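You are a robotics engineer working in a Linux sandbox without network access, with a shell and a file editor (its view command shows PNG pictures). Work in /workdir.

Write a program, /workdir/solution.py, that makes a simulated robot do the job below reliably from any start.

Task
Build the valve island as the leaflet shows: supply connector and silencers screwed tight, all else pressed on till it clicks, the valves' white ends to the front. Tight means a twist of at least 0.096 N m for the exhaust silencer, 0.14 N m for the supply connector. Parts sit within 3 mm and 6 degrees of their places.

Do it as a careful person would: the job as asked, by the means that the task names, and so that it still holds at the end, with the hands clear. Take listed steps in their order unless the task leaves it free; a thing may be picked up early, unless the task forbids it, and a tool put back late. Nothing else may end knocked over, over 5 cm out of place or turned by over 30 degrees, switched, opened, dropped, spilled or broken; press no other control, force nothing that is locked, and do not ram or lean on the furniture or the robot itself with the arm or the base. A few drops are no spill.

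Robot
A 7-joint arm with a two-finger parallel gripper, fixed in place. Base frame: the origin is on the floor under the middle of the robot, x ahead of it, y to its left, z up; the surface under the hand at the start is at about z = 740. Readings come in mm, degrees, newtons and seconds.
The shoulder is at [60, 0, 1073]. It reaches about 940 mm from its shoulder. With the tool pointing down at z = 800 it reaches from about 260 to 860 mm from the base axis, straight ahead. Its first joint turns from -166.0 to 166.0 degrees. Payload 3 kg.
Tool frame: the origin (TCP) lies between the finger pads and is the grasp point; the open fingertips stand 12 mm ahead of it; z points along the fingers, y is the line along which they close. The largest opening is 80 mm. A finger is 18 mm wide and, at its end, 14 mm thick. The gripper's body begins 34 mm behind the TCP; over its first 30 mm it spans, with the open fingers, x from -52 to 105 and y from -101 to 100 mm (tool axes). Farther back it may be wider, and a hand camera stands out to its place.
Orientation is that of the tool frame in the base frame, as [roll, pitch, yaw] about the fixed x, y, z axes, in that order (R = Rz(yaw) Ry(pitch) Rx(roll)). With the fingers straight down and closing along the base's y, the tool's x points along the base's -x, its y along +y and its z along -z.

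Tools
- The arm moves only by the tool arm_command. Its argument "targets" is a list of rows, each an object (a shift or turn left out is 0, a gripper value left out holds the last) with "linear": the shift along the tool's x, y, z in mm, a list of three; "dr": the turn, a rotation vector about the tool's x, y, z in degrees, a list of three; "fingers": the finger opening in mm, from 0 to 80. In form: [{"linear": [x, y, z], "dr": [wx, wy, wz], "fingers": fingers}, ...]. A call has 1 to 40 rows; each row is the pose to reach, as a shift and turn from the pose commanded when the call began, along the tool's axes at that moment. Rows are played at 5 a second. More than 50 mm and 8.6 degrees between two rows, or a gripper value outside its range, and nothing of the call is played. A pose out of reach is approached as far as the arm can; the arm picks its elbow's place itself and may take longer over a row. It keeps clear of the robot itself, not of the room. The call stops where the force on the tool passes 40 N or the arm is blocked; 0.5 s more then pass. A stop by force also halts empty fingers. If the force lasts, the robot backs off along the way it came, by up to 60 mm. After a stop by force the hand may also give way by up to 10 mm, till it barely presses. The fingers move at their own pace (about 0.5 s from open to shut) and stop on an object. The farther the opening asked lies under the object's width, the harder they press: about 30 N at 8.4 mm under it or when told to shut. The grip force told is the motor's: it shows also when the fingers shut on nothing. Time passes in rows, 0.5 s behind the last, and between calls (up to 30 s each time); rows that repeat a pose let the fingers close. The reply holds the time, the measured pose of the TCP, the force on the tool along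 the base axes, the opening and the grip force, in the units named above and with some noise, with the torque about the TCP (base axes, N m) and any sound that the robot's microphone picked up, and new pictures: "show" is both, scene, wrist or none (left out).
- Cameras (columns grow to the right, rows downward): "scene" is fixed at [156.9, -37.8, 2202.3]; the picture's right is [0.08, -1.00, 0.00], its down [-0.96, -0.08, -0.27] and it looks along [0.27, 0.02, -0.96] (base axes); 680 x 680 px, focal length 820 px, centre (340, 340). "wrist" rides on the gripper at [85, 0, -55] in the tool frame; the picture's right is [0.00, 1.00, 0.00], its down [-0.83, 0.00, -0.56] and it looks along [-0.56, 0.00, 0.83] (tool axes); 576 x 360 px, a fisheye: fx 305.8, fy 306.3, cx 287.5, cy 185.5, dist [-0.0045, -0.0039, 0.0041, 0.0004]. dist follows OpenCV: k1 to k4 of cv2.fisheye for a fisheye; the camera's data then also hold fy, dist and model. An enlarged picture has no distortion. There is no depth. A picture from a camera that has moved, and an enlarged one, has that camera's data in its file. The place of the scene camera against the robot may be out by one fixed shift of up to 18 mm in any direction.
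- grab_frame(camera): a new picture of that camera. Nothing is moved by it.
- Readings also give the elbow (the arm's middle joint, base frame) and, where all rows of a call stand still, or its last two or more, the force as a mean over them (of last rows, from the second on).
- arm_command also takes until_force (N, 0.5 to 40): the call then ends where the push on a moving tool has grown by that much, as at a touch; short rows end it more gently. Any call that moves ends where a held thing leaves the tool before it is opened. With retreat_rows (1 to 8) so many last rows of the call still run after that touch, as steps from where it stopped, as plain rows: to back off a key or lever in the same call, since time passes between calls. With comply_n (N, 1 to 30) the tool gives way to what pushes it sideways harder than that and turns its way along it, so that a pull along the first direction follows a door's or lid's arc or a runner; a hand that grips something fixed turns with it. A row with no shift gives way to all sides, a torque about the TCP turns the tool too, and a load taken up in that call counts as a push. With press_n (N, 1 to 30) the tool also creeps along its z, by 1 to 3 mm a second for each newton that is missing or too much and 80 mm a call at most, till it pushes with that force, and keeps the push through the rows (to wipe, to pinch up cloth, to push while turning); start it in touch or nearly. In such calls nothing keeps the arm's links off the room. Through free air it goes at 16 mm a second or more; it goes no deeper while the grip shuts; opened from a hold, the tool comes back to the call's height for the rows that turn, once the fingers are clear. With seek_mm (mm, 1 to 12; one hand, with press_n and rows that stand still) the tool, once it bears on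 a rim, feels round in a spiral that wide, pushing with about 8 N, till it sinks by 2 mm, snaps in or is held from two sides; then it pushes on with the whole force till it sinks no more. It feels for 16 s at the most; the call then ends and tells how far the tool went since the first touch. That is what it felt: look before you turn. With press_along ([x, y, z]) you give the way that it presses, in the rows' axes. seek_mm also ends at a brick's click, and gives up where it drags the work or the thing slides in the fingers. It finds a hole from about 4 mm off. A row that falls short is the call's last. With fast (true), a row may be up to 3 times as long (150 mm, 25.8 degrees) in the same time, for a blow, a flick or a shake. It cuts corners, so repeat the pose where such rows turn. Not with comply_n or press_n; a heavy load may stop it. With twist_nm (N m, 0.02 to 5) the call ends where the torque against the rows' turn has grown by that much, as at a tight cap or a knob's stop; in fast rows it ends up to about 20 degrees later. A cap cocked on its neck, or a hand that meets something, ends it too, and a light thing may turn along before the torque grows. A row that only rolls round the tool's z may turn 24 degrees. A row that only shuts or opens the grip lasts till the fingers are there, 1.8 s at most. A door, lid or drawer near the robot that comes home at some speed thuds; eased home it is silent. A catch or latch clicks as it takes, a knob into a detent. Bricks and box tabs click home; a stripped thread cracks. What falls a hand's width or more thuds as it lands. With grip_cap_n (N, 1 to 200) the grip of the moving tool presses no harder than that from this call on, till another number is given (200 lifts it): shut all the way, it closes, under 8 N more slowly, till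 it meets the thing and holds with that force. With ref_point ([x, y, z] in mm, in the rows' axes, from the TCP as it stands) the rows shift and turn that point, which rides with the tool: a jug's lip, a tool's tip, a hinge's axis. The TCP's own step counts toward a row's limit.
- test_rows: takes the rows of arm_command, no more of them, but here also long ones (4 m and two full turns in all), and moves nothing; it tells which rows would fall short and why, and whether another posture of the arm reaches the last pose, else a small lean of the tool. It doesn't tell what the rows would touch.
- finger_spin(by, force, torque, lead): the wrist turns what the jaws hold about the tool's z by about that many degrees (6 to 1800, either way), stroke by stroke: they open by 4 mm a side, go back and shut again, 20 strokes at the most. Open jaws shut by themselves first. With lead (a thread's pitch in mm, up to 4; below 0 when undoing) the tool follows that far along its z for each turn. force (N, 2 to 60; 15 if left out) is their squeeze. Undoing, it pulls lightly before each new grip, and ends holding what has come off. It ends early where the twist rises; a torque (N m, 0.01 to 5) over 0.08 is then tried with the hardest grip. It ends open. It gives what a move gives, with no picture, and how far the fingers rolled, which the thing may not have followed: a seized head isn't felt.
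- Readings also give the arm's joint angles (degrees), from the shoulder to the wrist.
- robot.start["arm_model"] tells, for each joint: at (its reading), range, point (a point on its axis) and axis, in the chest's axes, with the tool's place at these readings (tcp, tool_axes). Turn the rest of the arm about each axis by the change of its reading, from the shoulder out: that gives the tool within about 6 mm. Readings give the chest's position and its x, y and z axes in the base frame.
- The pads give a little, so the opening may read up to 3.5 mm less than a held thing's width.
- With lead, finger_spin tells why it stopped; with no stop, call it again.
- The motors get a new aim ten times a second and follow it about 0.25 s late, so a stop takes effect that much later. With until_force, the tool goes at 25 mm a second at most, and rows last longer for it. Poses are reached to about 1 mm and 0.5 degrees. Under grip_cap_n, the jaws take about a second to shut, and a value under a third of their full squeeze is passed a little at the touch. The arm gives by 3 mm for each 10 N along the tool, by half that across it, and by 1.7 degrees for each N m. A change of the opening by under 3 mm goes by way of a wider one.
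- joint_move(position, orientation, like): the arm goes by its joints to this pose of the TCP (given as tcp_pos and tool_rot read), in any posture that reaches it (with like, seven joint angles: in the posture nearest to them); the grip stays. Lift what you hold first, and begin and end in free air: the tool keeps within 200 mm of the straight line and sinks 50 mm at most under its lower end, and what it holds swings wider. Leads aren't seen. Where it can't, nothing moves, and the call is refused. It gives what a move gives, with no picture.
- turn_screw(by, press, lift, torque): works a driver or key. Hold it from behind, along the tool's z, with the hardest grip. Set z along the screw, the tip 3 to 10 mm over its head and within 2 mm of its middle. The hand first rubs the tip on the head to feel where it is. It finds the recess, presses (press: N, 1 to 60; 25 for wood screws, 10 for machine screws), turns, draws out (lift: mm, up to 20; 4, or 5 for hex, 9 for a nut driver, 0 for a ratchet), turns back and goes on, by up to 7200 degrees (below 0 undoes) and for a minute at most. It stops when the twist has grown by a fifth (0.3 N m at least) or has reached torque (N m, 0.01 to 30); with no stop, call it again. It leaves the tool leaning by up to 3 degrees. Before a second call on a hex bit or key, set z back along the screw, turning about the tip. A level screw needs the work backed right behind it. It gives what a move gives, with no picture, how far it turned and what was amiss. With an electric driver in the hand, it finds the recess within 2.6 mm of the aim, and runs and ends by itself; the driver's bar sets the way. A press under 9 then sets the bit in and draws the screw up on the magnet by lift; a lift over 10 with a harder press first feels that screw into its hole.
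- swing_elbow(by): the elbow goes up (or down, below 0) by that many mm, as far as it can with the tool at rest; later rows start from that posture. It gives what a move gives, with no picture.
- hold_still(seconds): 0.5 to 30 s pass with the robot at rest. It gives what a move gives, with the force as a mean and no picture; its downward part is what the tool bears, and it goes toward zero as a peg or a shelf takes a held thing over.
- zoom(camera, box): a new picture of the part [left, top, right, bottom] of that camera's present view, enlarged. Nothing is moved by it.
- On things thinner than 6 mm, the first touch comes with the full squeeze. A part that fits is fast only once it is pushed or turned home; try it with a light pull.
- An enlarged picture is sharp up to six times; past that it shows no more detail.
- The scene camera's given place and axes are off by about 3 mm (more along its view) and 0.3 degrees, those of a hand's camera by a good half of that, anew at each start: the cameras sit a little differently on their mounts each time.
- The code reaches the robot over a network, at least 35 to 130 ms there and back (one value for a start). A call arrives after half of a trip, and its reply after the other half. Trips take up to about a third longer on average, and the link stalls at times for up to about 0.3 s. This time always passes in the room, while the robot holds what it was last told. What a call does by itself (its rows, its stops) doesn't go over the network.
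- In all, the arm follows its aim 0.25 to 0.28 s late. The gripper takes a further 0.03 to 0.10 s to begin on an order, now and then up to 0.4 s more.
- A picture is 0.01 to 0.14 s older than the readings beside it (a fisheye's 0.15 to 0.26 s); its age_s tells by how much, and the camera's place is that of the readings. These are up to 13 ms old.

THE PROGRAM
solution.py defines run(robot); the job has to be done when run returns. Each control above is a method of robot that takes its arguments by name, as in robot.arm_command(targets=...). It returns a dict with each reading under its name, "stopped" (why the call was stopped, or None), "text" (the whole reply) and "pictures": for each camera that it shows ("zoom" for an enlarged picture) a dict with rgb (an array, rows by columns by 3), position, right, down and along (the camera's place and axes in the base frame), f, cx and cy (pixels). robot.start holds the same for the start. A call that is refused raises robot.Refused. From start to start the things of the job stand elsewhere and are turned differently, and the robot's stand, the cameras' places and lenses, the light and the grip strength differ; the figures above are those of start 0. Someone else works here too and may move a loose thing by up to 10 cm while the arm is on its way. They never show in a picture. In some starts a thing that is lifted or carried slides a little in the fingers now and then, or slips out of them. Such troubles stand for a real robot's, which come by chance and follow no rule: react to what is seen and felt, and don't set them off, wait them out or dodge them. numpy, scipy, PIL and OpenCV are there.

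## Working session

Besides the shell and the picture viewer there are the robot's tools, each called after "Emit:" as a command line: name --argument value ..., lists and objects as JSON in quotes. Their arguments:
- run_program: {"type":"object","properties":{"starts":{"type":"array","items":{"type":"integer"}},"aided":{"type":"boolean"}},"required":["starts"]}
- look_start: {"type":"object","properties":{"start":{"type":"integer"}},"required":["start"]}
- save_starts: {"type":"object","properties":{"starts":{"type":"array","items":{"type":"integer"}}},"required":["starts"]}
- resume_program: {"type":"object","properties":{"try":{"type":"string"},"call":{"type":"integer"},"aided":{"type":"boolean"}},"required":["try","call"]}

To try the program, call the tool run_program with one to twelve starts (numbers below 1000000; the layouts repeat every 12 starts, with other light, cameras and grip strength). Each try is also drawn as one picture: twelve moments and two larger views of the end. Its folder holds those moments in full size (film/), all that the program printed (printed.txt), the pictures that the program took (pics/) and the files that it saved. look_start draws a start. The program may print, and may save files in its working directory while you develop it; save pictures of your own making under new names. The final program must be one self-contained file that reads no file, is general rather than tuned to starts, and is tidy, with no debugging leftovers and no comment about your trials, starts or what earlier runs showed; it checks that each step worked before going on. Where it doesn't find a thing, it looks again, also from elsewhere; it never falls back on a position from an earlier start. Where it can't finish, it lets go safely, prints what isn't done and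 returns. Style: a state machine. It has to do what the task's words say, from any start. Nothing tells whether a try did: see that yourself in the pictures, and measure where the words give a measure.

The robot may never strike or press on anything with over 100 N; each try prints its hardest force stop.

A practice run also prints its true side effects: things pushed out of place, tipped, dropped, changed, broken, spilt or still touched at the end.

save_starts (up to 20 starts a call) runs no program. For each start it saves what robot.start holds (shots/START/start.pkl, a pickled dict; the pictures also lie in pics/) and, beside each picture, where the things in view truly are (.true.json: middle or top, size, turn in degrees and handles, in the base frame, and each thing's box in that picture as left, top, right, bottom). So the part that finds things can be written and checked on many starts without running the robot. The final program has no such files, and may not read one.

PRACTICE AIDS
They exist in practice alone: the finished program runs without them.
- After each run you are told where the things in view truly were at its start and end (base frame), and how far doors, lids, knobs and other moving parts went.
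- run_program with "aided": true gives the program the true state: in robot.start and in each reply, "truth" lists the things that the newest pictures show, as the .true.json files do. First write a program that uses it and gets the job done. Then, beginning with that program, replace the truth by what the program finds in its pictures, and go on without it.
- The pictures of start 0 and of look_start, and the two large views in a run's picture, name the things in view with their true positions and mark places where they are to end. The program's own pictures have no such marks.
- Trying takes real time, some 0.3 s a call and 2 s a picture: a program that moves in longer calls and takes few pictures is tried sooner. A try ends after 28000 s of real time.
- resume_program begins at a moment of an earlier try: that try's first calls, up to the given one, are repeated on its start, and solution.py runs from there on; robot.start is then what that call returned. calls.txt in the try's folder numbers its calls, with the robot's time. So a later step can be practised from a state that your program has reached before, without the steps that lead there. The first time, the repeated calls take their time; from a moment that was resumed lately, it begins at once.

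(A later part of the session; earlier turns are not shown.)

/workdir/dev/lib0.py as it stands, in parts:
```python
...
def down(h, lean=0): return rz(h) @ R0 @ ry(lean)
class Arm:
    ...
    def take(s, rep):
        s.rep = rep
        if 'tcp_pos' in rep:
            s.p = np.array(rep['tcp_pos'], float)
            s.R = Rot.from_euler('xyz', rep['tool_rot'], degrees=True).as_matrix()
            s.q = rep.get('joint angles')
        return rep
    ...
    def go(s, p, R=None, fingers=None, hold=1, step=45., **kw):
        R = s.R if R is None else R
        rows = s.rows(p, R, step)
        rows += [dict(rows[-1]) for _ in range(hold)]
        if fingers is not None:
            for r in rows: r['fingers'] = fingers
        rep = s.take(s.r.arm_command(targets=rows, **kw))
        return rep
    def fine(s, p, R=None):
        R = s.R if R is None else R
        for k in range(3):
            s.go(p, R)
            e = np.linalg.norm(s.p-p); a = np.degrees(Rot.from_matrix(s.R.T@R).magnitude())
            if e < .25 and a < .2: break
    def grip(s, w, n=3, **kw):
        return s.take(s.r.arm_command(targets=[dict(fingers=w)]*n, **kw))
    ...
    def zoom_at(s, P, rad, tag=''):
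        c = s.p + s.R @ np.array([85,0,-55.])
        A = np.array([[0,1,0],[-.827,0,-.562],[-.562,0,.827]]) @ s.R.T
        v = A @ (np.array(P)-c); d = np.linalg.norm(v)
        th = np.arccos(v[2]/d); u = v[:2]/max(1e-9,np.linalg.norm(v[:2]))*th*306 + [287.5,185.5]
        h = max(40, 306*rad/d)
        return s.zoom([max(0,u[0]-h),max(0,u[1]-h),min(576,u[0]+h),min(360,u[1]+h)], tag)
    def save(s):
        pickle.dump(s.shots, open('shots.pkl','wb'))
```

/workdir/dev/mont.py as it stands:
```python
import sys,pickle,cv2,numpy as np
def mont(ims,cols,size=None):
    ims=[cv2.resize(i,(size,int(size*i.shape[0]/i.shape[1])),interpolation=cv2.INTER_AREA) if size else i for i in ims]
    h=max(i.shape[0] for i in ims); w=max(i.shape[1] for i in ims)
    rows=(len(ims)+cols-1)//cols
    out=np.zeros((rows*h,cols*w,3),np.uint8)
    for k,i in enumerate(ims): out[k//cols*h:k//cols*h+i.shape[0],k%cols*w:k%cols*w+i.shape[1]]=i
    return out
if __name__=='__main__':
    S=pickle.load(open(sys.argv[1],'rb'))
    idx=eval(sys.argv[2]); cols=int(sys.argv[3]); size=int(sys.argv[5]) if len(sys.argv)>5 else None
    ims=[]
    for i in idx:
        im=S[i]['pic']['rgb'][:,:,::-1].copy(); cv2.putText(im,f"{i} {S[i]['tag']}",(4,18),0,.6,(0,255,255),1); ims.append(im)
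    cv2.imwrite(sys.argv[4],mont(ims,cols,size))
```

View /workdir/v/a.png

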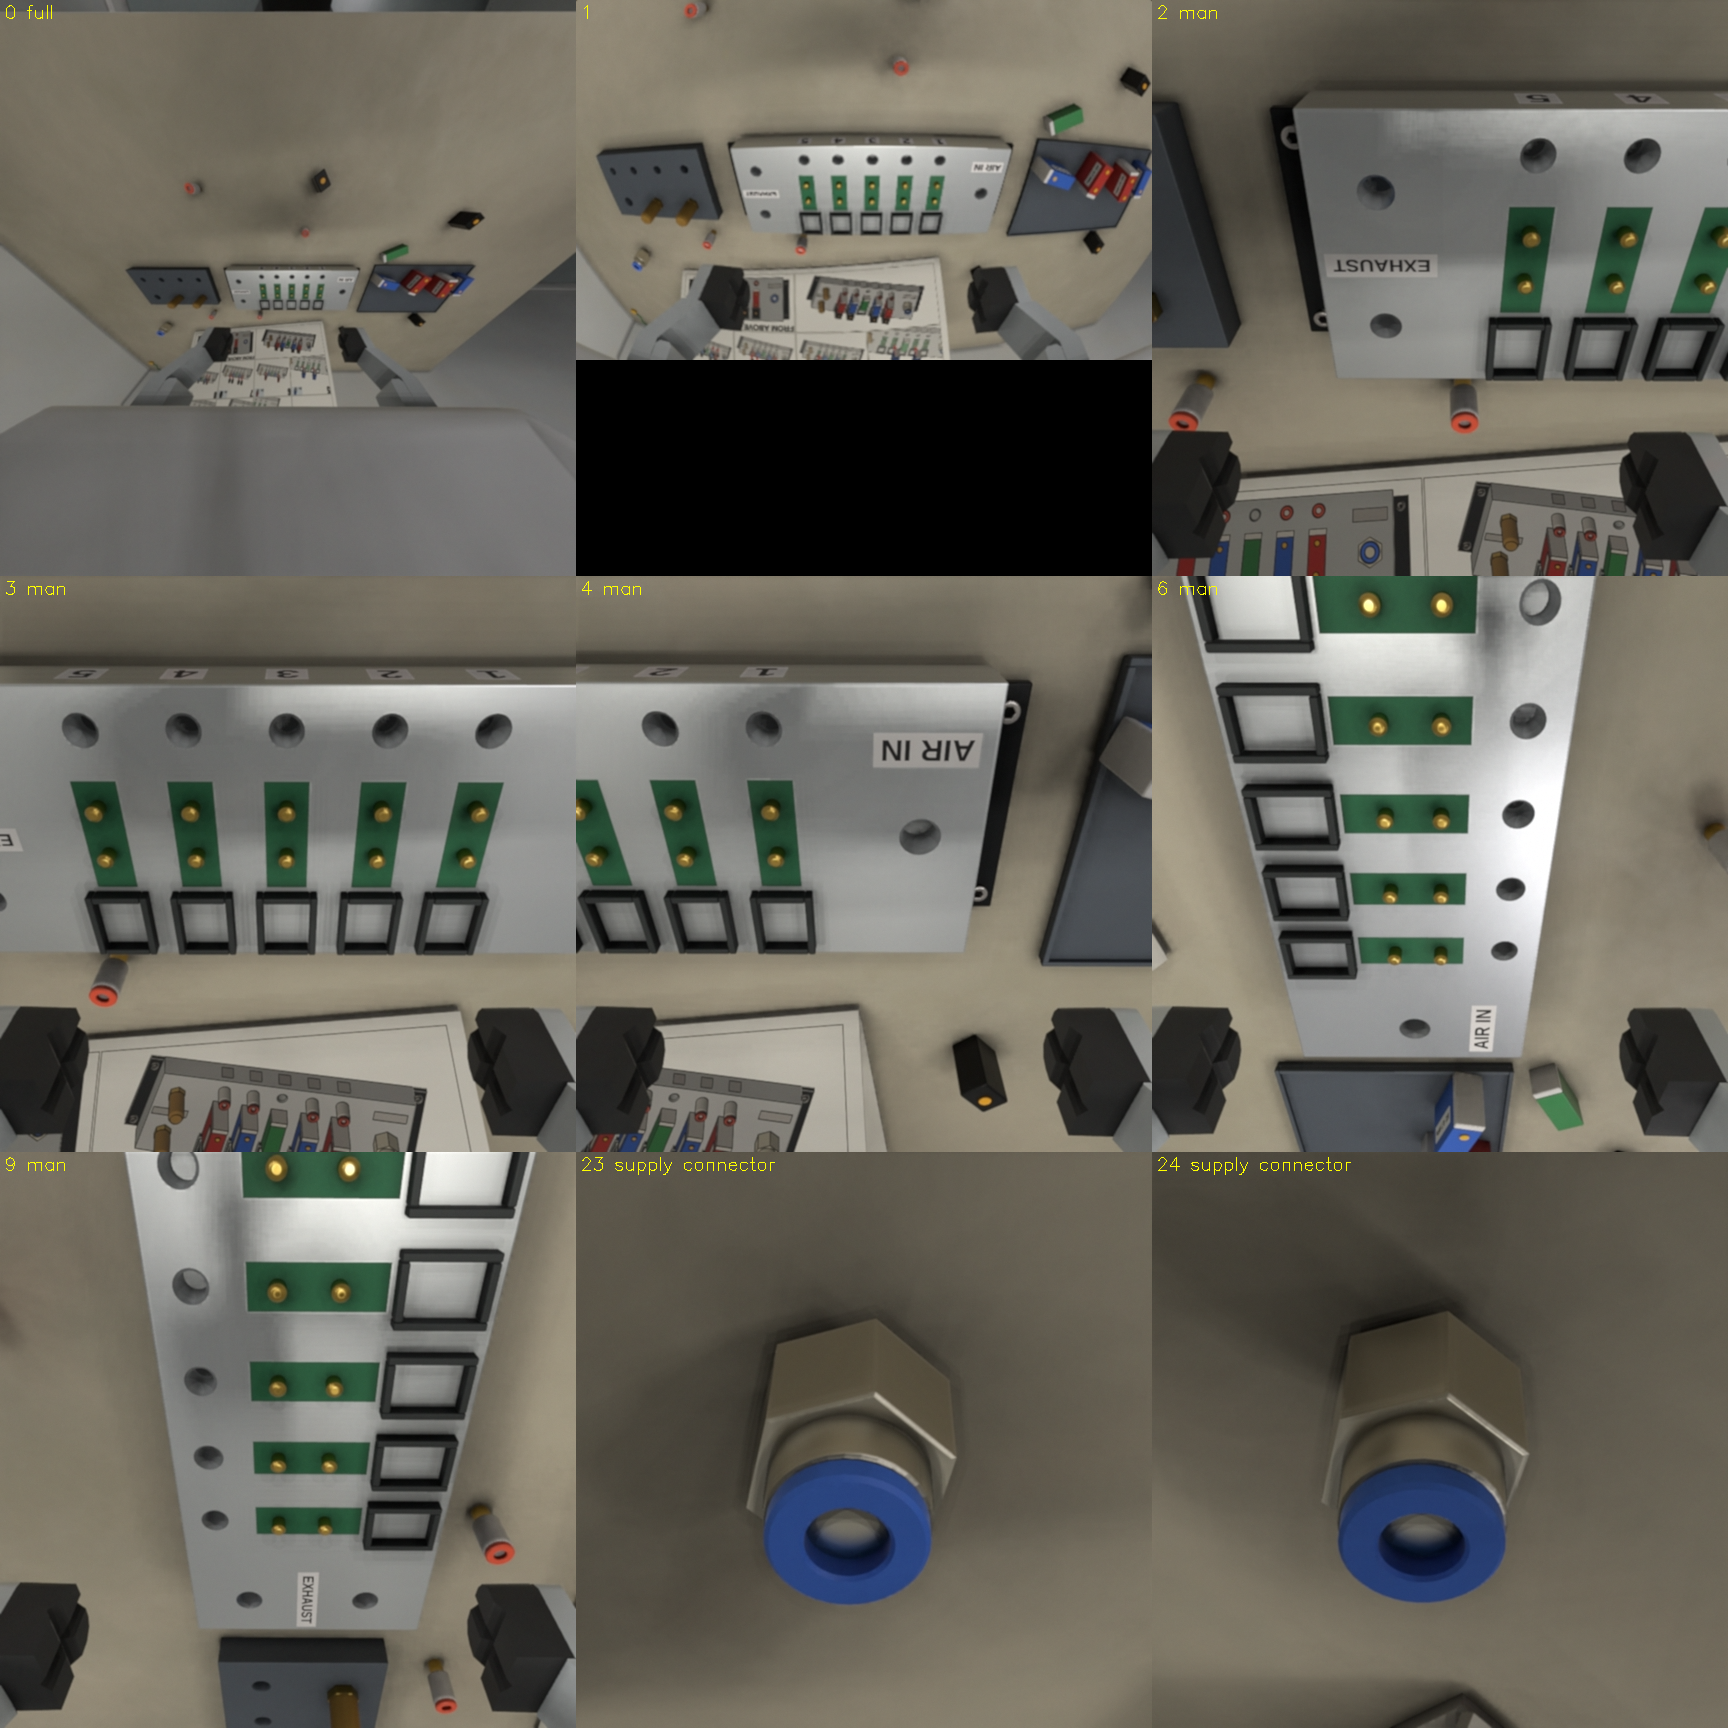

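View /workdir/v/b.png

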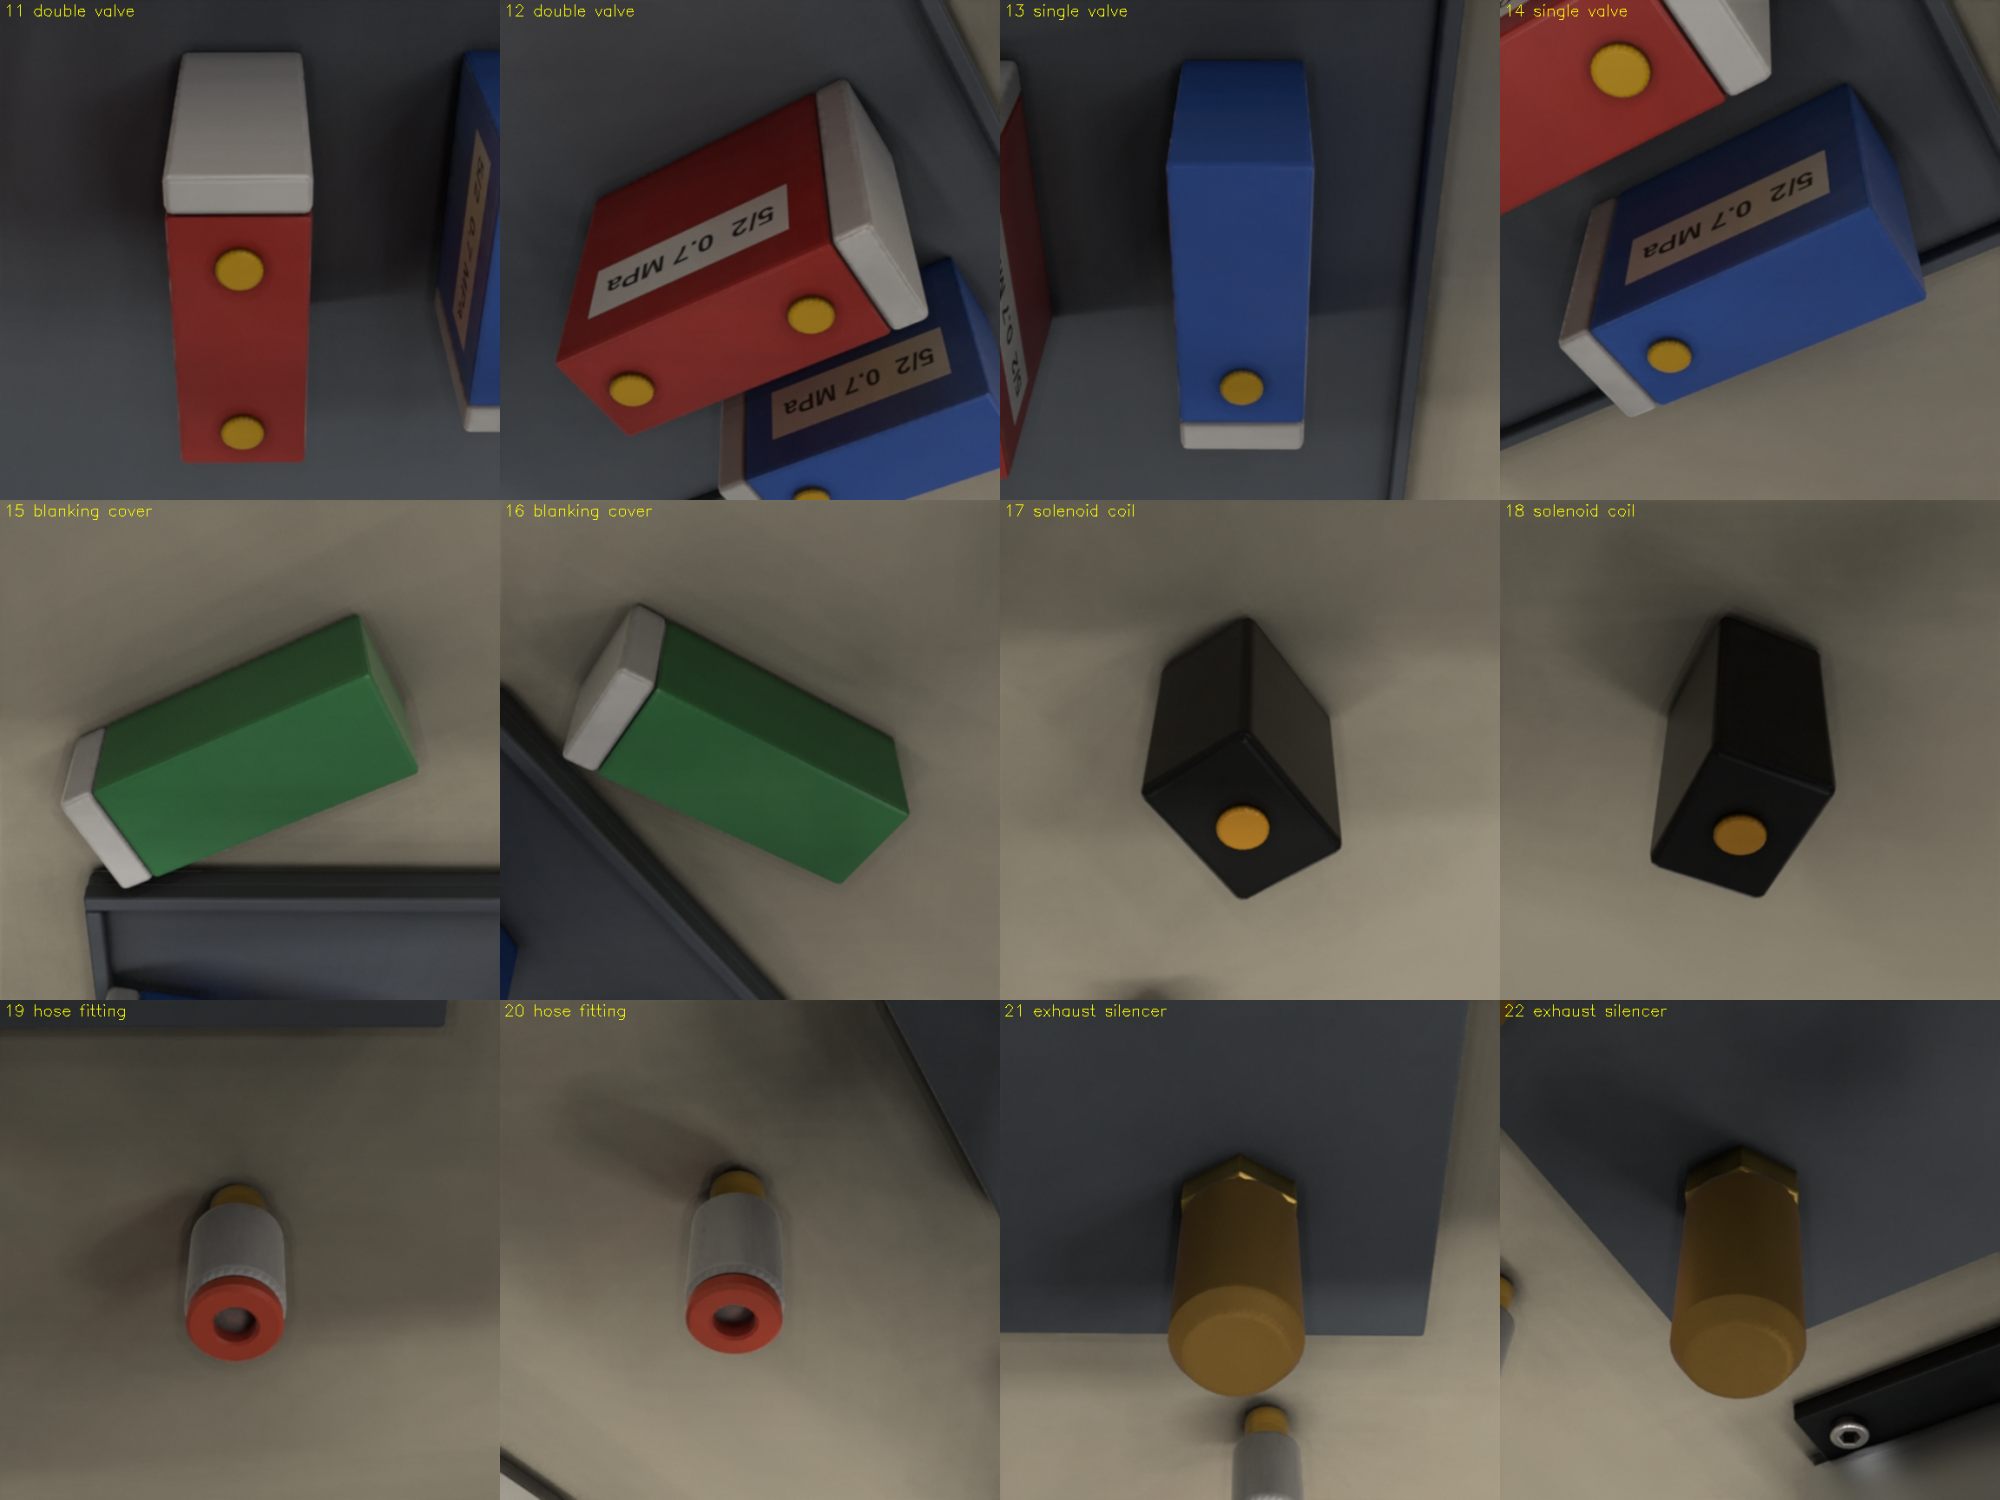

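```bash
cd /workdir; cat > dev/cal1.py <<'EOF'
import pickle,cv2,numpy as np
from scipy.optimize import least_squares
from scipy.spatial.transform import Rotation as Rot
from scipy.ndimage import map_coordinates
S=pickle.load(open('runs/004_start4/shots.pkl','rb'))
def cam(s,c=np.zeros(6)):
    p=s['pic']; A=np.array([p['right'],p['down'],p['along']]); 
    U,_,V=np.linalg.svd(A);A=U@V
    pos=p['position']+A.T@c[:3]; A=Rot.from_rotvec(np.radians(c[3:6])).as_matrix()@A
    return pos,A,p['f'],np.array([p['cx'],p['cy']])
def proj(C,P):
    v=(P-C[0])@C[1].T; return v[...,:2]/v[...,2:]*C[2]+C[3]
for s in S[2:11:2]:
    p=s['pic']; print('cam in tool',(s['R'].T@(p['position']-s['p'])).round(2), (np.array([p['right'],p['down'],p['along']])@s['R']).round(4).tolist(),p['f'],p['cx'],p['cy'])
def pads(x,n=8):
    X,Y,Z,yaw,pitch,w,l=x[:7]
    P=[];N=[]
    for k in range(-2,3):
        for t in np.linspace(-.4,.4,n):
            for sg in(-1,1):
                P.append([t*l,k*pitch+sg*w/2,0]);N.append([0,sg,0])
        for t in np.linspace(-.35,.35,n//2):
            P.append([-l/2,k*pitch+t*w,0]);N.append([-1,0,0])
            P.append([l/2,k*pitch+t*w,0]);N.append([1,0,0])
    R=Rot.from_euler('z',yaw,degrees=True).as_matrix()
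    return np.array(P)@R.T+[X,Y,Z],np.array(N)@R.T
# rough
for i in (3,6,9):
    s=S[i];im=s['pic']['rgb'].astype(np.float32);g=(im[...,1]-im[...,0])/(im.sum(2)+10)
    m=(g>.08).astype(np.uint8);n,lab,st,ce=cv2.connectedComponentsWithStats(m)
    C=cam(s)
    for k in range(1,n):
        if st[k,4]>900:
            d=C[1].T@np.r_[(ce[k]-C[3])/C[2],1];print(i,(C[0]+d*(765-C[0][2])/d[2]).round(1),end=' ')
    print()
EOF
python3 dev/cal1.py
```

```text
cam in tool [ 83.9  -1.2 -56.3] [[-0.0003, 1.0, 0.0004], [-0.8262, 0.0001, -0.5634], [-0.5634, -0.0004, 0.8262]] 487.8 286.6 288.9
cam in tool [ 84.   -1.2 -56.2] [[0.0003, 1.0, 0.0005], [-0.8261, 0.0006, -0.5636], [-0.5636, -0.0003, 0.8261]] 487.8 286.6 288.9
cam in tool [ 86.4   -1.25 -55.75] [[0.0, 1.0, 0.0018], [-0.8269, 0.0011, -0.5623], [-0.5623, -0.0014, 0.8268]] 487.8 286.6 288.9
cam in tool [ 83.81   1.21 -55.9 ] [[0.0005, 1.0, -0.0014], [-0.8265, -0.0003, -0.5629], [-0.5629, 0.0015, 0.8265]] 487.8 286.6 288.9
cam in tool [ 83.3   1.2 -56. ] [[0.0001, 1.0, -0.0027], [-0.8263, -0.0015, -0.5632], [-0.5632, 0.0022, 0.8263]] 487.8 286.6 288.9
3 [588.9 -84.4 765. ] 3 [588.9 -48.7 765. ] 3 [589.1 -12.9 765. ] 3 [589.4  22.9 765. ] 3 [589.5  58.7 765. ] 
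6 [590.  -79.7 765. ] 6 [590.1 -44.8 765. ] 6 [590.3  -9.  765. ] 6 [590.3  26.7 765. ] 6 [590.4  62.4 765. ] 6 [501.7 199.8 765. ] 
9 [587.4  54.9 765. ] 9 [586.9  21.7 765. ] 9 [586.8 -14.1 765. ] 9 [586.8 -49.8 765. ] 9 [586.9 -85.7 765. ] 
```

```bash
cd /workdir; cat > dev/cal2.py <<'EOF'
exec(open('dev/cal1.py').read().split('# rough')[0].replace("S[2:11:2]","[]"))
# offset between given camera pose and tool reading
M=[];b=[];M2=[];b2=[]
A0=np.array([[0,1,0],[-.8269,0,-.5623],[-.5623,0,.8269]])
def f(x):
    r=[]
    for s in S:
        C=cam(s)
        r+=list(C[0]-s['p']-s['R']@x[:3]-x[3:6])
        A=Rot.from_rotvec(np.radians(x[6:9])).as_matrix()@A0@s['R'].T@Rot.from_rotvec(np.radians(x[9:12])).as_matrix().T
        r+=list(Rot.from_matrix(C[1].T@A).as_rotvec(degrees=True)*2)
    return np.r_[r,(x[:3]-[85,0,-55])*.01,x[6:9]*.01]
o=least_squares(f,np.r_[85,0,-55,np.zeros(9)]);print(o.x.round(3),o.fun[:-6].reshape(-1,6).std(0).round(3))
off=o.x
def edges(s,C,P,N,rng):
    im=s['pic']['rgb'].astype(np.float32);g=im[...,1]-im[...,0]
    u=proj(C,P);T=np.cross(N,[0,0,1.]);t=proj(C,P+T*.1)-u;t/=np.linalg.norm(t,axis=1)[:,None]
    n=np.c_[t[:,1],-t[:,0]];n*=np.sign(((proj(C,P+N*.1)-u)*n).sum(1))[:,None]
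    d=np.arange(-rng,rng+.01,.25)
    q=u[:,None]+n[:,None]*d[None,:,None]
    g=cv2.GaussianBlur(im[...,0]+im[...,2],(0,0),.8)
    v=map_coordinates(g,[q[...,1]-.5,q[...,0]-.5],order=3,cval=np.nan,prefilter=True)
    gr=np.gradient(v,axis=1);ok=~np.isnan(gr).any(1);gr=np.nan_to_num(gr)
    k=gr.argmax(1);ok&=(gr.max(1)>4)&(k>0)&(k<len(d)-1)
    return ok,u+n*d[k][:,None],n
def cam2(s,c,mode):
    C=cam(s,c[:6])
    if mode==0: return C
    A=C[1]@Rot.from_rotvec(np.radians(off[9:12])).as_matrix()
    return C[0]-off[3:6],A,C[2],C[3]
for mode in (0,1):
  x=np.r_[588.7,-12.,765,0,35.8,16,46,np.zeros(6)]
  for rng in (14,8,4,3):
    obs=[(s,)+edges(s,cam2(s,x[7:],mode),*pads(x),rng) for s in S[2:11]]
    def f(x):
        P,_=pads(x);return np.concatenate([((proj(cam2(s,x[7:],mode),P)-q)*n).sum(1)[ok] for s,ok,q,n in obs]+[x[7:]*.01])
    o=least_squares(f,x,loss='soft_l1',f_scale=.3);x=o.x
  print(mode,x.round(2),np.median(abs(o.fun)).round(3),len(o.fun), np.sqrt(np.diag(np.linalg.inv(o.jac.T@o.jac))).round(2))
# rectified mosaic
R=Rot.from_euler('z',x[3],degrees=True).as_matrix()
gx,gy=np.meshgrid(np.arange(-80,80,.2),np.arange(-190,190,.2),indexing='ij')
P=np.stack([gx,gy,0*gx],-1)@R.T+x[:3]
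ims=[]
for i in (2,3,4):
    u=(proj(cam2(S[i],x[7:],1),P)-.5).astype(np.float32);ims.append(cv2.remap(S[i]['pic']['rgb'],u[...,0],u[...,1],cv2.INTER_CUBIC))
im=ims[1].copy();im[:,:650]=ims[0][:,:650];im[:,1250:]=ims[2][:,1250:]
im=np.ascontiguousarray(im[:,:,::-1])
for k in range(-180,190,10):
    cv2.line(im,((k+190)*5,0),((k+190)*5,12),(0,255,255));cv2.putText(im,str(k),((k+190)*5-12,26),0,.35,(0,255,255))
for k in range(-70,80,10):
    cv2.line(im,(0,(k+80)*5),(12,(k+80)*5),(0,255,255));cv2.putText(im,str(k),(14,(k+80)*5+4),0,.35,(0,255,255))
cv2.imwrite('v/a.png',im)
pickle.dump((x,off),open('dev/cal4.pkl','wb'))
EOF
python3 dev/cal2.py
```

```text
[ 8.4981e+01 -4.3000e-02 -4.5620e+01  1.2610e+00 -1.3440e+00  1.0447e+01
 -9.0000e-03  1.8840e+00 -2.7750e+00 -4.3000e-02 -1.0700e-01  3.3360e+00] [0.142 0.187 0.173 0.051 0.058 0.05 ]
0 [ 5.8762e+02 -1.1580e+01  7.6863e+02 -4.0000e-02  3.3960e+01  1.5810e+01
  4.5770e+01  2.0900e+00 -2.1500e+00  5.3700e+00  6.0000e-02  2.0000e-01
  1.7000e-01] 0.237 801 [0.04 0.02 8.44 0.04 0.02 0.04 0.07 0.25 4.73 6.99 0.05 0.07 0.04]
1 [ 5.8612e+02 -1.0120e+01  7.5837e+02 -9.0000e-02  3.3950e+01  1.5800e+01
  4.5780e+01  1.9700e+00 -1.8200e+00  5.1200e+00  1.0000e-02 -1.7000e+00
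  2.8800e+00] 0.138 709 [0.06 0.03 8.74 0.06 0.02 0.04 0.09 0.27 4.9  7.24 0.05 0.08 0.05]
```

View /workdir/v/a.png

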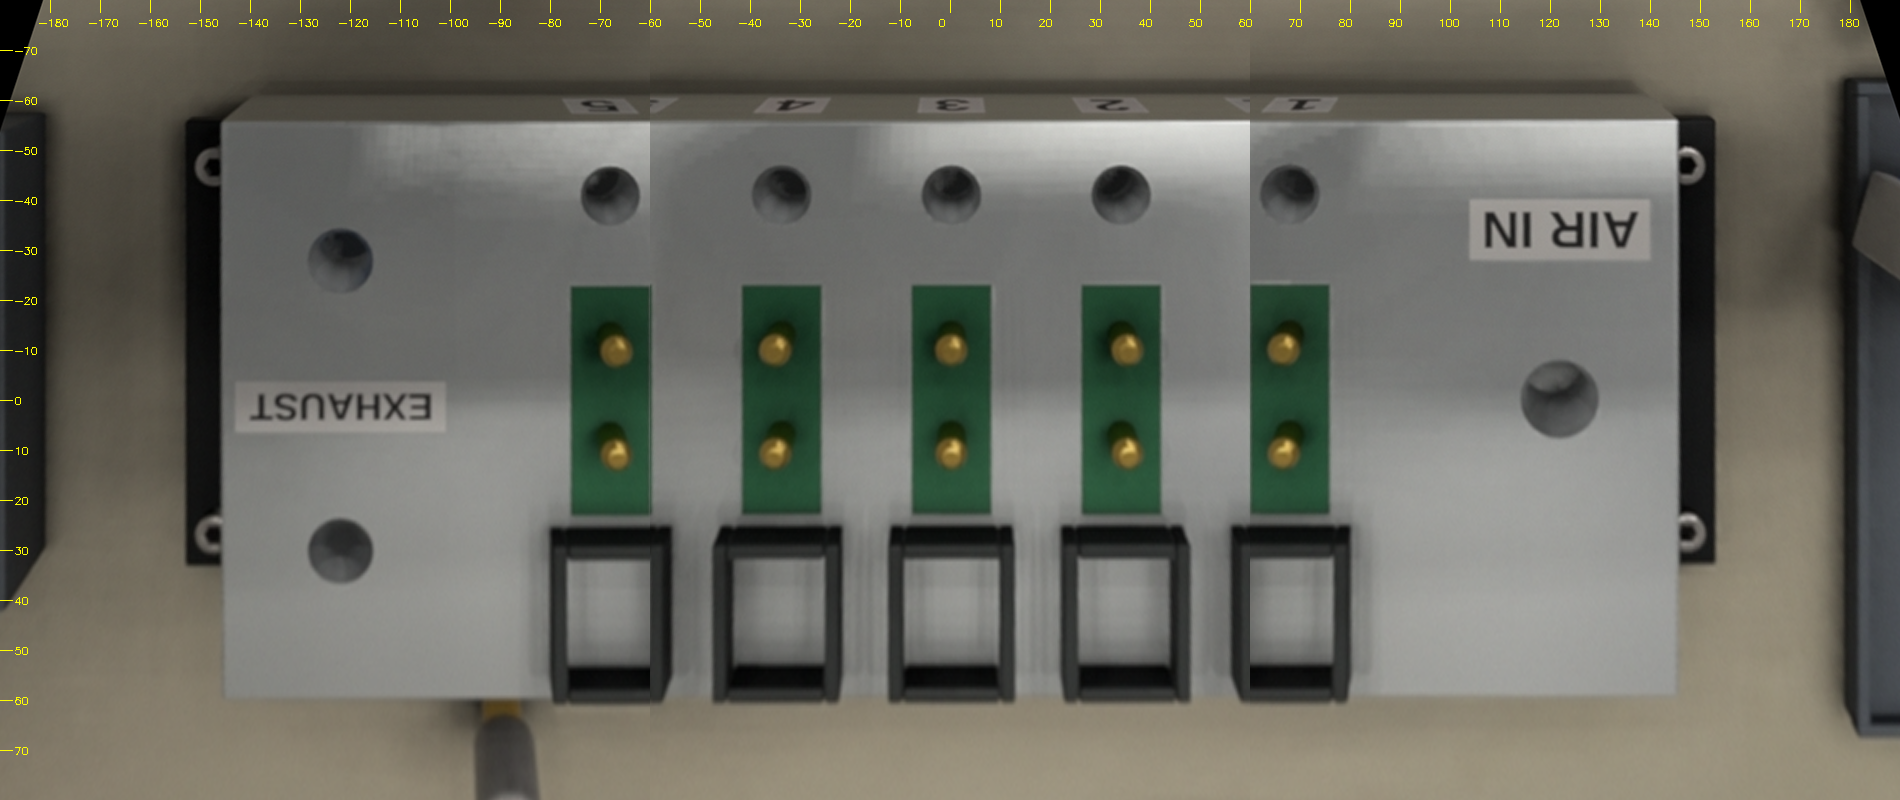

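```bash
cd /workdir; cat >> dev/lib0.py <<'EOF'
    def say(s, tag=''):
        r = s.rep
        extra = {k: v for k, v in r.items() if k not in ('pictures','text','truth','tcp_pos','tool_rot','wrist_force','torque','finger_gap','grasp_force','joint angles','elbow','chest position','chest axes','arm_model','time_s','stopped') and 'joints allow' not in k}
        print(tag, 't', r.get('time_s'), r.get('tcp_pos'), r.get('tool_rot'), 'F', r.get('wrist_force'), 'T', r.get('torque'), 'gap', r.get('finger_gap'), r.get('grasp_force'), r.get('stopped') or '', extra or '')
def find(T, name, near=None):
    c=[t for t in T if t['name']==name]
    if near is not None: c.sort(key=lambda t: np.linalg.norm(np.array(t['centre'])[:2]-np.array(near)[:2]))
    return c[0]
def near_heading(h, period, want=0): return (h-want+period/2)%period-period/2+want
EOF
cat > dev/e2.py <<'EOF'
def run(robot):
    a = Arm(robot)
    M = np.array([586.1, -10.1, 765])
    T = robot.start['truth']
    for name,port,gz,w,tq in (('supply connector',[0,122],26,23,.2),('exhaust silencer',[30,-122],34,17,.14)):
        t=find(T,name); c=np.array(t['centre']); foot=t['foot_top_z'][0]
        h=near_heading(t['yaw'],60)
        a.go([c[0],c[1],860],down(h),fingers=45,hold=0)
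        a.fine([c[0],c[1],foot+gz]); a.say('at')
        a.grip(0,5); a.say('grip')
        a.go([c[0],c[1],850]); a.say('lift')
        a.zoom_at(a.p+[0,0,-8],30,name)
        P=M+[port[0],port[1],0]
        a.go(P+[0,0,85],down(0),hold=0)
        a.fine(P+[0,0,gz+6]); a.say('over')
        a.zoom_at(a.p+[0,0,-12],34,name)
        a.go(P+[0,0,gz-14],until_force=5,step=2); a.say('touch')
        a.take(robot.hold_still(seconds=.5)); a.say('hold')
        a.zoom_at(a.p+[0,0,-12],34,name); print(find(a.shots[-1]['truth'],name,P))
        for k in range(5):
            r=a.take(robot.finger_spin(by=360,force=15,torque=tq,lead=1.5)); a.say('spin')
            if k==0: print(r['text'])
            a.zoom_at(a.p+[0,0,-12],34,name); print(find(a.shots[-1]['truth'],name,P))
            if r['stopped'] or 'twist' in r['text']: print(r['text']);break
        a.grip(45)
        a.go([a.p[0],a.p[1],860]); a.say('up')
    a.save()
EOF
cat dev/lib0.py dev/e2.py > solution.py
```

```text
(no output)
```

Emit:
run_program --starts '[4]' --aided true

```text
start 4: the program ran to its end; ended at 314 s after 52 calls; force stops 0; side effects: none; picture: runs/005_start4/film.png
truly, at the start (base frame, mm): double valve middle [569.0, 340.0, 764.0], turned -90.0 degrees; single valve middle [569.0, 382.0, 761.0], turned 90.0 degrees; blanking cover middle [498.0, 209.0, 749.0], turned 27.0 degrees; single valve middle [562.0, 208.0, 763.0], turned -16.0 degrees; double valve middle [562.0, 274.0, 764.0], turned 73.0 degrees; solenoid coil middle [377.0, 33.0, 757.0], turned -55.0 degrees; hose fitting middle [675.0, -232.0, 755.0], turned -179.0 degrees; solenoid coil middle [432.0, 307.0, 757.0], turned 60.0 degrees; hose fitting middle [675.0, -98.0, 755.0], turned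 -179.0 degrees; solenoid coil middle [756.0, 159.0, 757.0], turned 131.0 degrees; hose fitting middle [453.0, 14.0, 755.0], turned -56.0 degrees; solenoid coil middle [695.0, 358.0, 757.0], turned -105.0 degrees; hose fitting middle [386.0, -174.0, 755.0], turned -88.0 degrees; exhaust silencer middle [613.0, -238.0, 771.0], turned -90.0 degrees; exhaust silencer middle [613.0, -298.0, 771.0], turned -90.0 degrees; supply connector middle [735.0, -399.0, 760.0], turned -43.0 degrees
truly, at the end (base frame, mm): double valve middle [569.0, 340.0, 764.0], turned -90.0 degrees; single valve middle [569.0, 382.0, 761.0], turned 90.0 degrees; blanking cover middle [498.0, 209.0, 749.0], turned 27.0 degrees; single valve middle [562.0, 208.0, 763.0], turned -16.0 degrees; double valve middle [562.0, 274.0, 764.0], turned 73.0 degrees; solenoid coil middle [377.0, 33.0, 757.0], turned -55.0 degrees; hose fitting middle [675.0, -232.0, 755.0], turned -179.0 degrees; solenoid coil middle [432.0, 307.0, 757.0], turned 60.0 degrees; hose fitting middle [675.0, -98.0, 755.0], turned -179.0 degrees; solenoid coil middle [756.0, 159.0, 757.0], turned 131.0 degrees; hose fitting middle [453.0, 14.0, 755.0], turned -56.0 degrees; solenoid coil middle [695.0, 358.0, 757.0], turned -105.0 degrees; exhaust silencer middle [616.0, -132.0, 784.0], turned -49.0 degrees; exhaust silencer middle [613.0, -298.0, 771.0], turned -90.0 degrees; supply connector middle [586.0, 112.0, 780.0], turned -59.0 degrees; fittings tray middle [587.0, -298.0, 749.0], turned -90.0 degrees
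4]
tool_rot: [-179.9, 0.4, 179.4]
wrist_force: [0.3, -0.6, 0.1]
mean force: [0.29, 0.07, -0.1]
torque: [0.0, 0.02, 0.01]
finger_gap: 28.3
grasp_force: 0.1
joint angles: [-8.3, 30.0, -4.7, 122.1, 5.1, 27.7, -16.3]
elbow: [288.1, -38.8, 1307.7]
chest position: [0.0, -0.2, 1073.0]
chest axes: [[1.0, 0.0, 0.0], [0.0, 1.0, 0.0], [0.0, 0.0, 1.0]]
fingers rolled: 360.0
strokes: 4
{'name': 'exhaust silencer', 'centre': [616.0, -132.0, 787.0], 'size': [20.0, 18.0, 45.0], 'yaw': -58.0, 'tilt': 0, 'foot_top_z': [764.0, 809.0]}
spin t 216.7 [616.2, -132.0, 799.1] [-179.7, 1.1, 179.2] F [0.0, 0.2, -0.1] T [0.03, 0.0, 0.02] gap 28.3 0.0  {'mean force': [0.3, 0.16, 0.27], 'fingers rolled': 360.0, 'strokes': 4}
{'name': 'exhaust silencer', 'centre': [616.0, -132.0, 786.0], 'size': [20.0, 18.0, 45.0], 'yaw': -57.0, 'tilt': 0, 'foot_top_z': [763.0, 808.0]}
spin t 245.0 [615.8, -131.8, 798.3] [-179.3, 1.1, 179.0] F [-0.4, 1.0, -0.4] T [-0.02, -0.02, 0.0] gap 28.3 0.0  {'mean force': [-0.02, -0.12, 0.06], 'fingers rolled': 360.0, 'strokes': 4}
{'name': 'exhaust silencer', 'centre': [616.0, -132.0, 785.0], 'size': [20.0, 18.0, 45.0], 'yaw': -57.0, 'tilt': 0, 'foot_top_z': [762.0, 807.0]}
spin t 273.0 [616.0, -131.8, 798.0] [-179.3, 1.4, 178.9] F [-0.4, 0.3, 0.1] T [0.03, -0.02, -0.01] gap 28.6 0.0  {'mean force': [0.1, -0.07, 0.18], 'fingers rolled': 360.0, 'strokes': 4}
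{'name': 'exhaust silencer', 'centre': [616.0, -132.0, 784.0], 'size': [20.0, 18.0, 45.0], 'yaw': -48.0, 'tilt': 0, 'foot_top_z': [761.0, 806.0]}
spin t 310.8 [615.7, -131.9, 798.5] [-179.0, 0.4, -148.7] F [0.2, -0.9, -0.2] T [0.05, -0.03, 0.04] gap 28.3 0.0 the twist at the wrist rose to the torque asked for {'mean force': [0.09, -0.25, 0.07], 'fingers rolled': 204.0, 'strokes': 5}
{'name': 'exhaust silencer', 'centre': [616.0, -132.0, 784.0], 'size': [20.0, 18.0, 45.0], 'yaw': -49.0, 'tilt': 0, 'foot_top_z': [761.0, 806.0]}
time_s: 310.8
tcp_pos: [615.7, -131.9, 798.5]
tool_rot: [-179.0, 0.4, -148.7]
wrist_force: [0.2, -0.9, -0.2]
mean force: [0.09, -0.25, 0.07]
torque: [0.05, -0.03, 0.04]
finger_gap: 28.3
grasp_force: 0.0
joint angles: [-17.4, 29.9, 3.8, 122.6, -5.1, 26.7, -40.9]
elbow: [277.2, -64.5, 1305.8]
chest position: [0.0, -0.2, 1073.0]
chest axes: [[1.0, 0.0, 0.0], [0.0, 1.0, 0.0], [0.0, 0.0, 1.0]]
fingers rolled: 204.0
strokes: 5
stopped: the twist at the wrist rose to the torque asked for
up t 313.7 [615.5, -132.0, 860.4] [-179.0, 0.4, -148.7] F [0.3, 0.3, 0.7] T [0.0, -0.02, 0.0] gap 44.9 0.1
```

```bash
cd /workdir; cat runs/005*/printed.txt | cut -c1-330 | head -40
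```

```text
at t 6.5 [735.1, -398.9, 765.3] [179.9, -0.2, -162.8] F [0.3, 0.8, 0.2] T [0.0, 0.0, -0.02] gap 45.1 0.1  
grip t 8.3 [735.2, -398.9, 765.3] [180.0, -0.2, -162.8] F [-0.7, 0.4, 0.3] T [0.0, -0.01, -0.01] gap 22.9 32.6  {'mean force': [0.12, -0.09, 0.03]}
lift t 9.6 [735.5, -399.9, 851.2] [180.0, -0.2, -162.8] F [0.6, -0.4, -0.2] T [0.04, -0.05, -0.02] gap 22.9 32.9  
over t 17.7 [585.8, 111.6, 796.7] [179.8, -0.3, 179.6] F [-0.6, -0.1, -0.4] T [0.01, 0.03, -0.01] gap 22.9 33.2  
touch t 19.4 [586.0, 112.1, 790.9] [179.9, -0.3, 179.6] F [0.9, 0.8, 0.4] T [-0.03, 0.01, -0.01] gap 22.9 33.0 stopped in row 4: the force on the tool changed by as much as was asked; the commanded pose now lies on the row's line, as far along as the tool got {'stopped in row 4': "the force on the tool changed by as much as was 
hold t 20.5 [586.0, 112.1, 790.9] [179.9, -0.3, 179.6] F [-0.5, 1.3, -0.4] T [-0.02, 0.02, -0.03] gap 22.9 33.2  {'mean force': [0.11, -0.09, 0.09]}
{'name': 'supply connector', 'centre': [586.0, 112.0, 785.0], 'size': [27.0, 23.0, 40.0], 'yaw': -60.0, 'tilt': 0, 'foot_top_z': [765.0, 805.0]}
spin t 48.0 [586.1, 112.0, 790.0] [179.9, -0.4, 179.4] F [0.1, 0.8, -0.4] T [0.01, 0.03, -0.03] gap 36.5 0.1  {'mean force': [-0.13, 0.1, -0.04], 'fingers rolled': 360.0, 'strokes': 4}
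time_s: 48.0
tcp_pos: [586.1, 112.0, 790.0]
tool_rot: [179.9, -0.4, 179.4]
wrist_force: [0.1, 0.8, -0.4]
mean force: [-0.13, 0.1, -0.04]
torque: [0.01, 0.03, -0.03]
finger_gap: 36.5
grasp_force: 0.1
joint angles: [21.6, 28.0, -8.6, 128.2, 10.1, 24.7, 5.4]
elbow: [266.8, 68.9, 1314.2]
chest position: [0.0, -0.2, 1073.0]
chest axes: [[1.0, 0.0, 0.0], [0.0, 1.0, 0.0], [0.0, 0.0, 1.0]]
fingers rolled: 360.0
strokes: 4
{'name': 'supply connector', 'centre': [586.0, 112.0, 784.0], 'size': [27.0, 23.0, 40.0], 'yaw': -60.0, 'tilt': 0, 'foot_top_z': [764.0, 804.0]}
spin t 76.5 [586.1, 111.9, 789.6] [179.7, -0.6, 179.2] F [0.1, -0.5, -0.2] T [0.01, -0.02, -0.02] gap 37.3 0.0  {'mean force': [0.18, 0.17, 0.19], 'fingers rolled': 360.0, 'strokes': 4}
{'name': 'supply connector', 'centre': [586.0, 112.0, 783.0], 'size': [27.0, 23.0, 40.0], 'yaw': -61.0, 'tilt': 0, 'foot_top_z': [763.0, 803.0]}
spin t 105.2 [586.1, 111.9, 788.6] [179.6, -0.7, 179.1] F [-0.4, 0.1, -0.8] T [-0.04, 0.01, 0.03] gap 36.1 0.1  {'mean force': [-0.21, 0.15, 0.01], 'fingers rolled': 360.0, 'strokes': 4}
{'name': 'supply connector', 'centre': [586.0, 112.0, 781.0], 'size': [27.0, 23.0, 40.0], 'yaw': -61.0, 'tilt': 0, 'foot_top_z': [761.0, 801.0]}
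spin t 141.1 [585.9, 112.0, 788.2] [179.8, -1.0, -178.2] F [0.4, -0.5, 0.5] T [0.0, 0.0, 0.03] gap 37.2 0.1 the twist at the wrist rose to the torque asked for {'mean force': [-0.28, 0.0, -0.1], 'fingers rolled': 314.0, 'strokes': 5}
{'name': 'supply connector', 'centre': [586.0, 112.0, 780.0], 'size': [27.0, 23.0, 40.0], 'yaw': -59.0, 'tilt': 0, 'foot_top_z': [760.0, 800.0]}
time_s: 141.1
tcp_pos: [585.9, 112.0, 788.2]
tool_rot: [179.8, -1.0, -178.2]
wrist_force: [0.4, -0.5, 0.5]
mean force: [-0.28, 0.0, -0.1]
torque: [0.0, 0.0, 0.03]
finger_gap: 37.2
grasp_force: 0.1
joint angles: [15.5, 28.0, -3.1, 127.9, 4.3, 25.1, 7.0]
elbow: [274.7, 53.3, 1313.6]
chest position: [0.0, -0.2, 1073.0]
```

```bash
cd /workdir; sed -n 48,60p runs/005*/printed.txt | cut -c1-250; python3 dev/mont.py runs/005_start4/shots.pkl "[0,1,2,6,7,8,9,14]" 4 v/a.png 480
```

```text
lift t 152.7 [612.5, -237.7, 850.2] [-179.9, -0.1, 150.3] F [-0.1, -0.9, -0.9] T [0.04, 0.02, -0.02] gap 17.1 33.0  
over t 157.5 [615.2, -132.4, 805.5] [180.0, 0.1, 179.6] F [-0.9, -0.1, 0.3] T [0.02, 0.03, 0.01] gap 17.1 32.9  
touch t 159.4 [616.7, -132.0, 799.9] [180.0, 0.2, 179.6] F [0.3, 0.9, 1.0] T [0.03, -0.06, 0.01] gap 17.1 33.1 stopped in row 5: the force on the tool changed by as much as was asked; the commanded pose now lies on the row's line, as far along as the
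hold t 160.6 [616.7, -132.0, 799.9] [-180.0, 0.2, 179.7] F [3.7, 1.1, -0.4] T [-0.01, -0.06, 0.02] gap 17.1 33.4  {'mean force': [2.92, 0.86, -0.53]}
{'name': 'exhaust silencer', 'centre': [616.0, -132.0, 788.0], 'size': [20.0, 18.0, 45.0], 'yaw': -60.0, 'tilt': 0, 'foot_top_z': [765.0, 810.0]}
spin t 188.6 [616.3, -132.0, 799.4] [-179.9, 0.4, 179.4] F [0.3, -0.6, 0.1] T [0.0, 0.02, 0.01] gap 28.3 0.1  {'mean force': [0.29, 0.07, -0.1], 'fingers rolled': 360.0, 'strokes': 4}
time_s: 188.6
tcp_pos: [616.3, -132.0, 799.4]
tool_rot: [-179.9, 0.4, 179.4]
wrist_force: [0.3, -0.6, 0.1]
mean force: [0.29, 0.07, -0.1]
torque: [0.0, 0.02, 0.01]
finger_gap: 28.3
```

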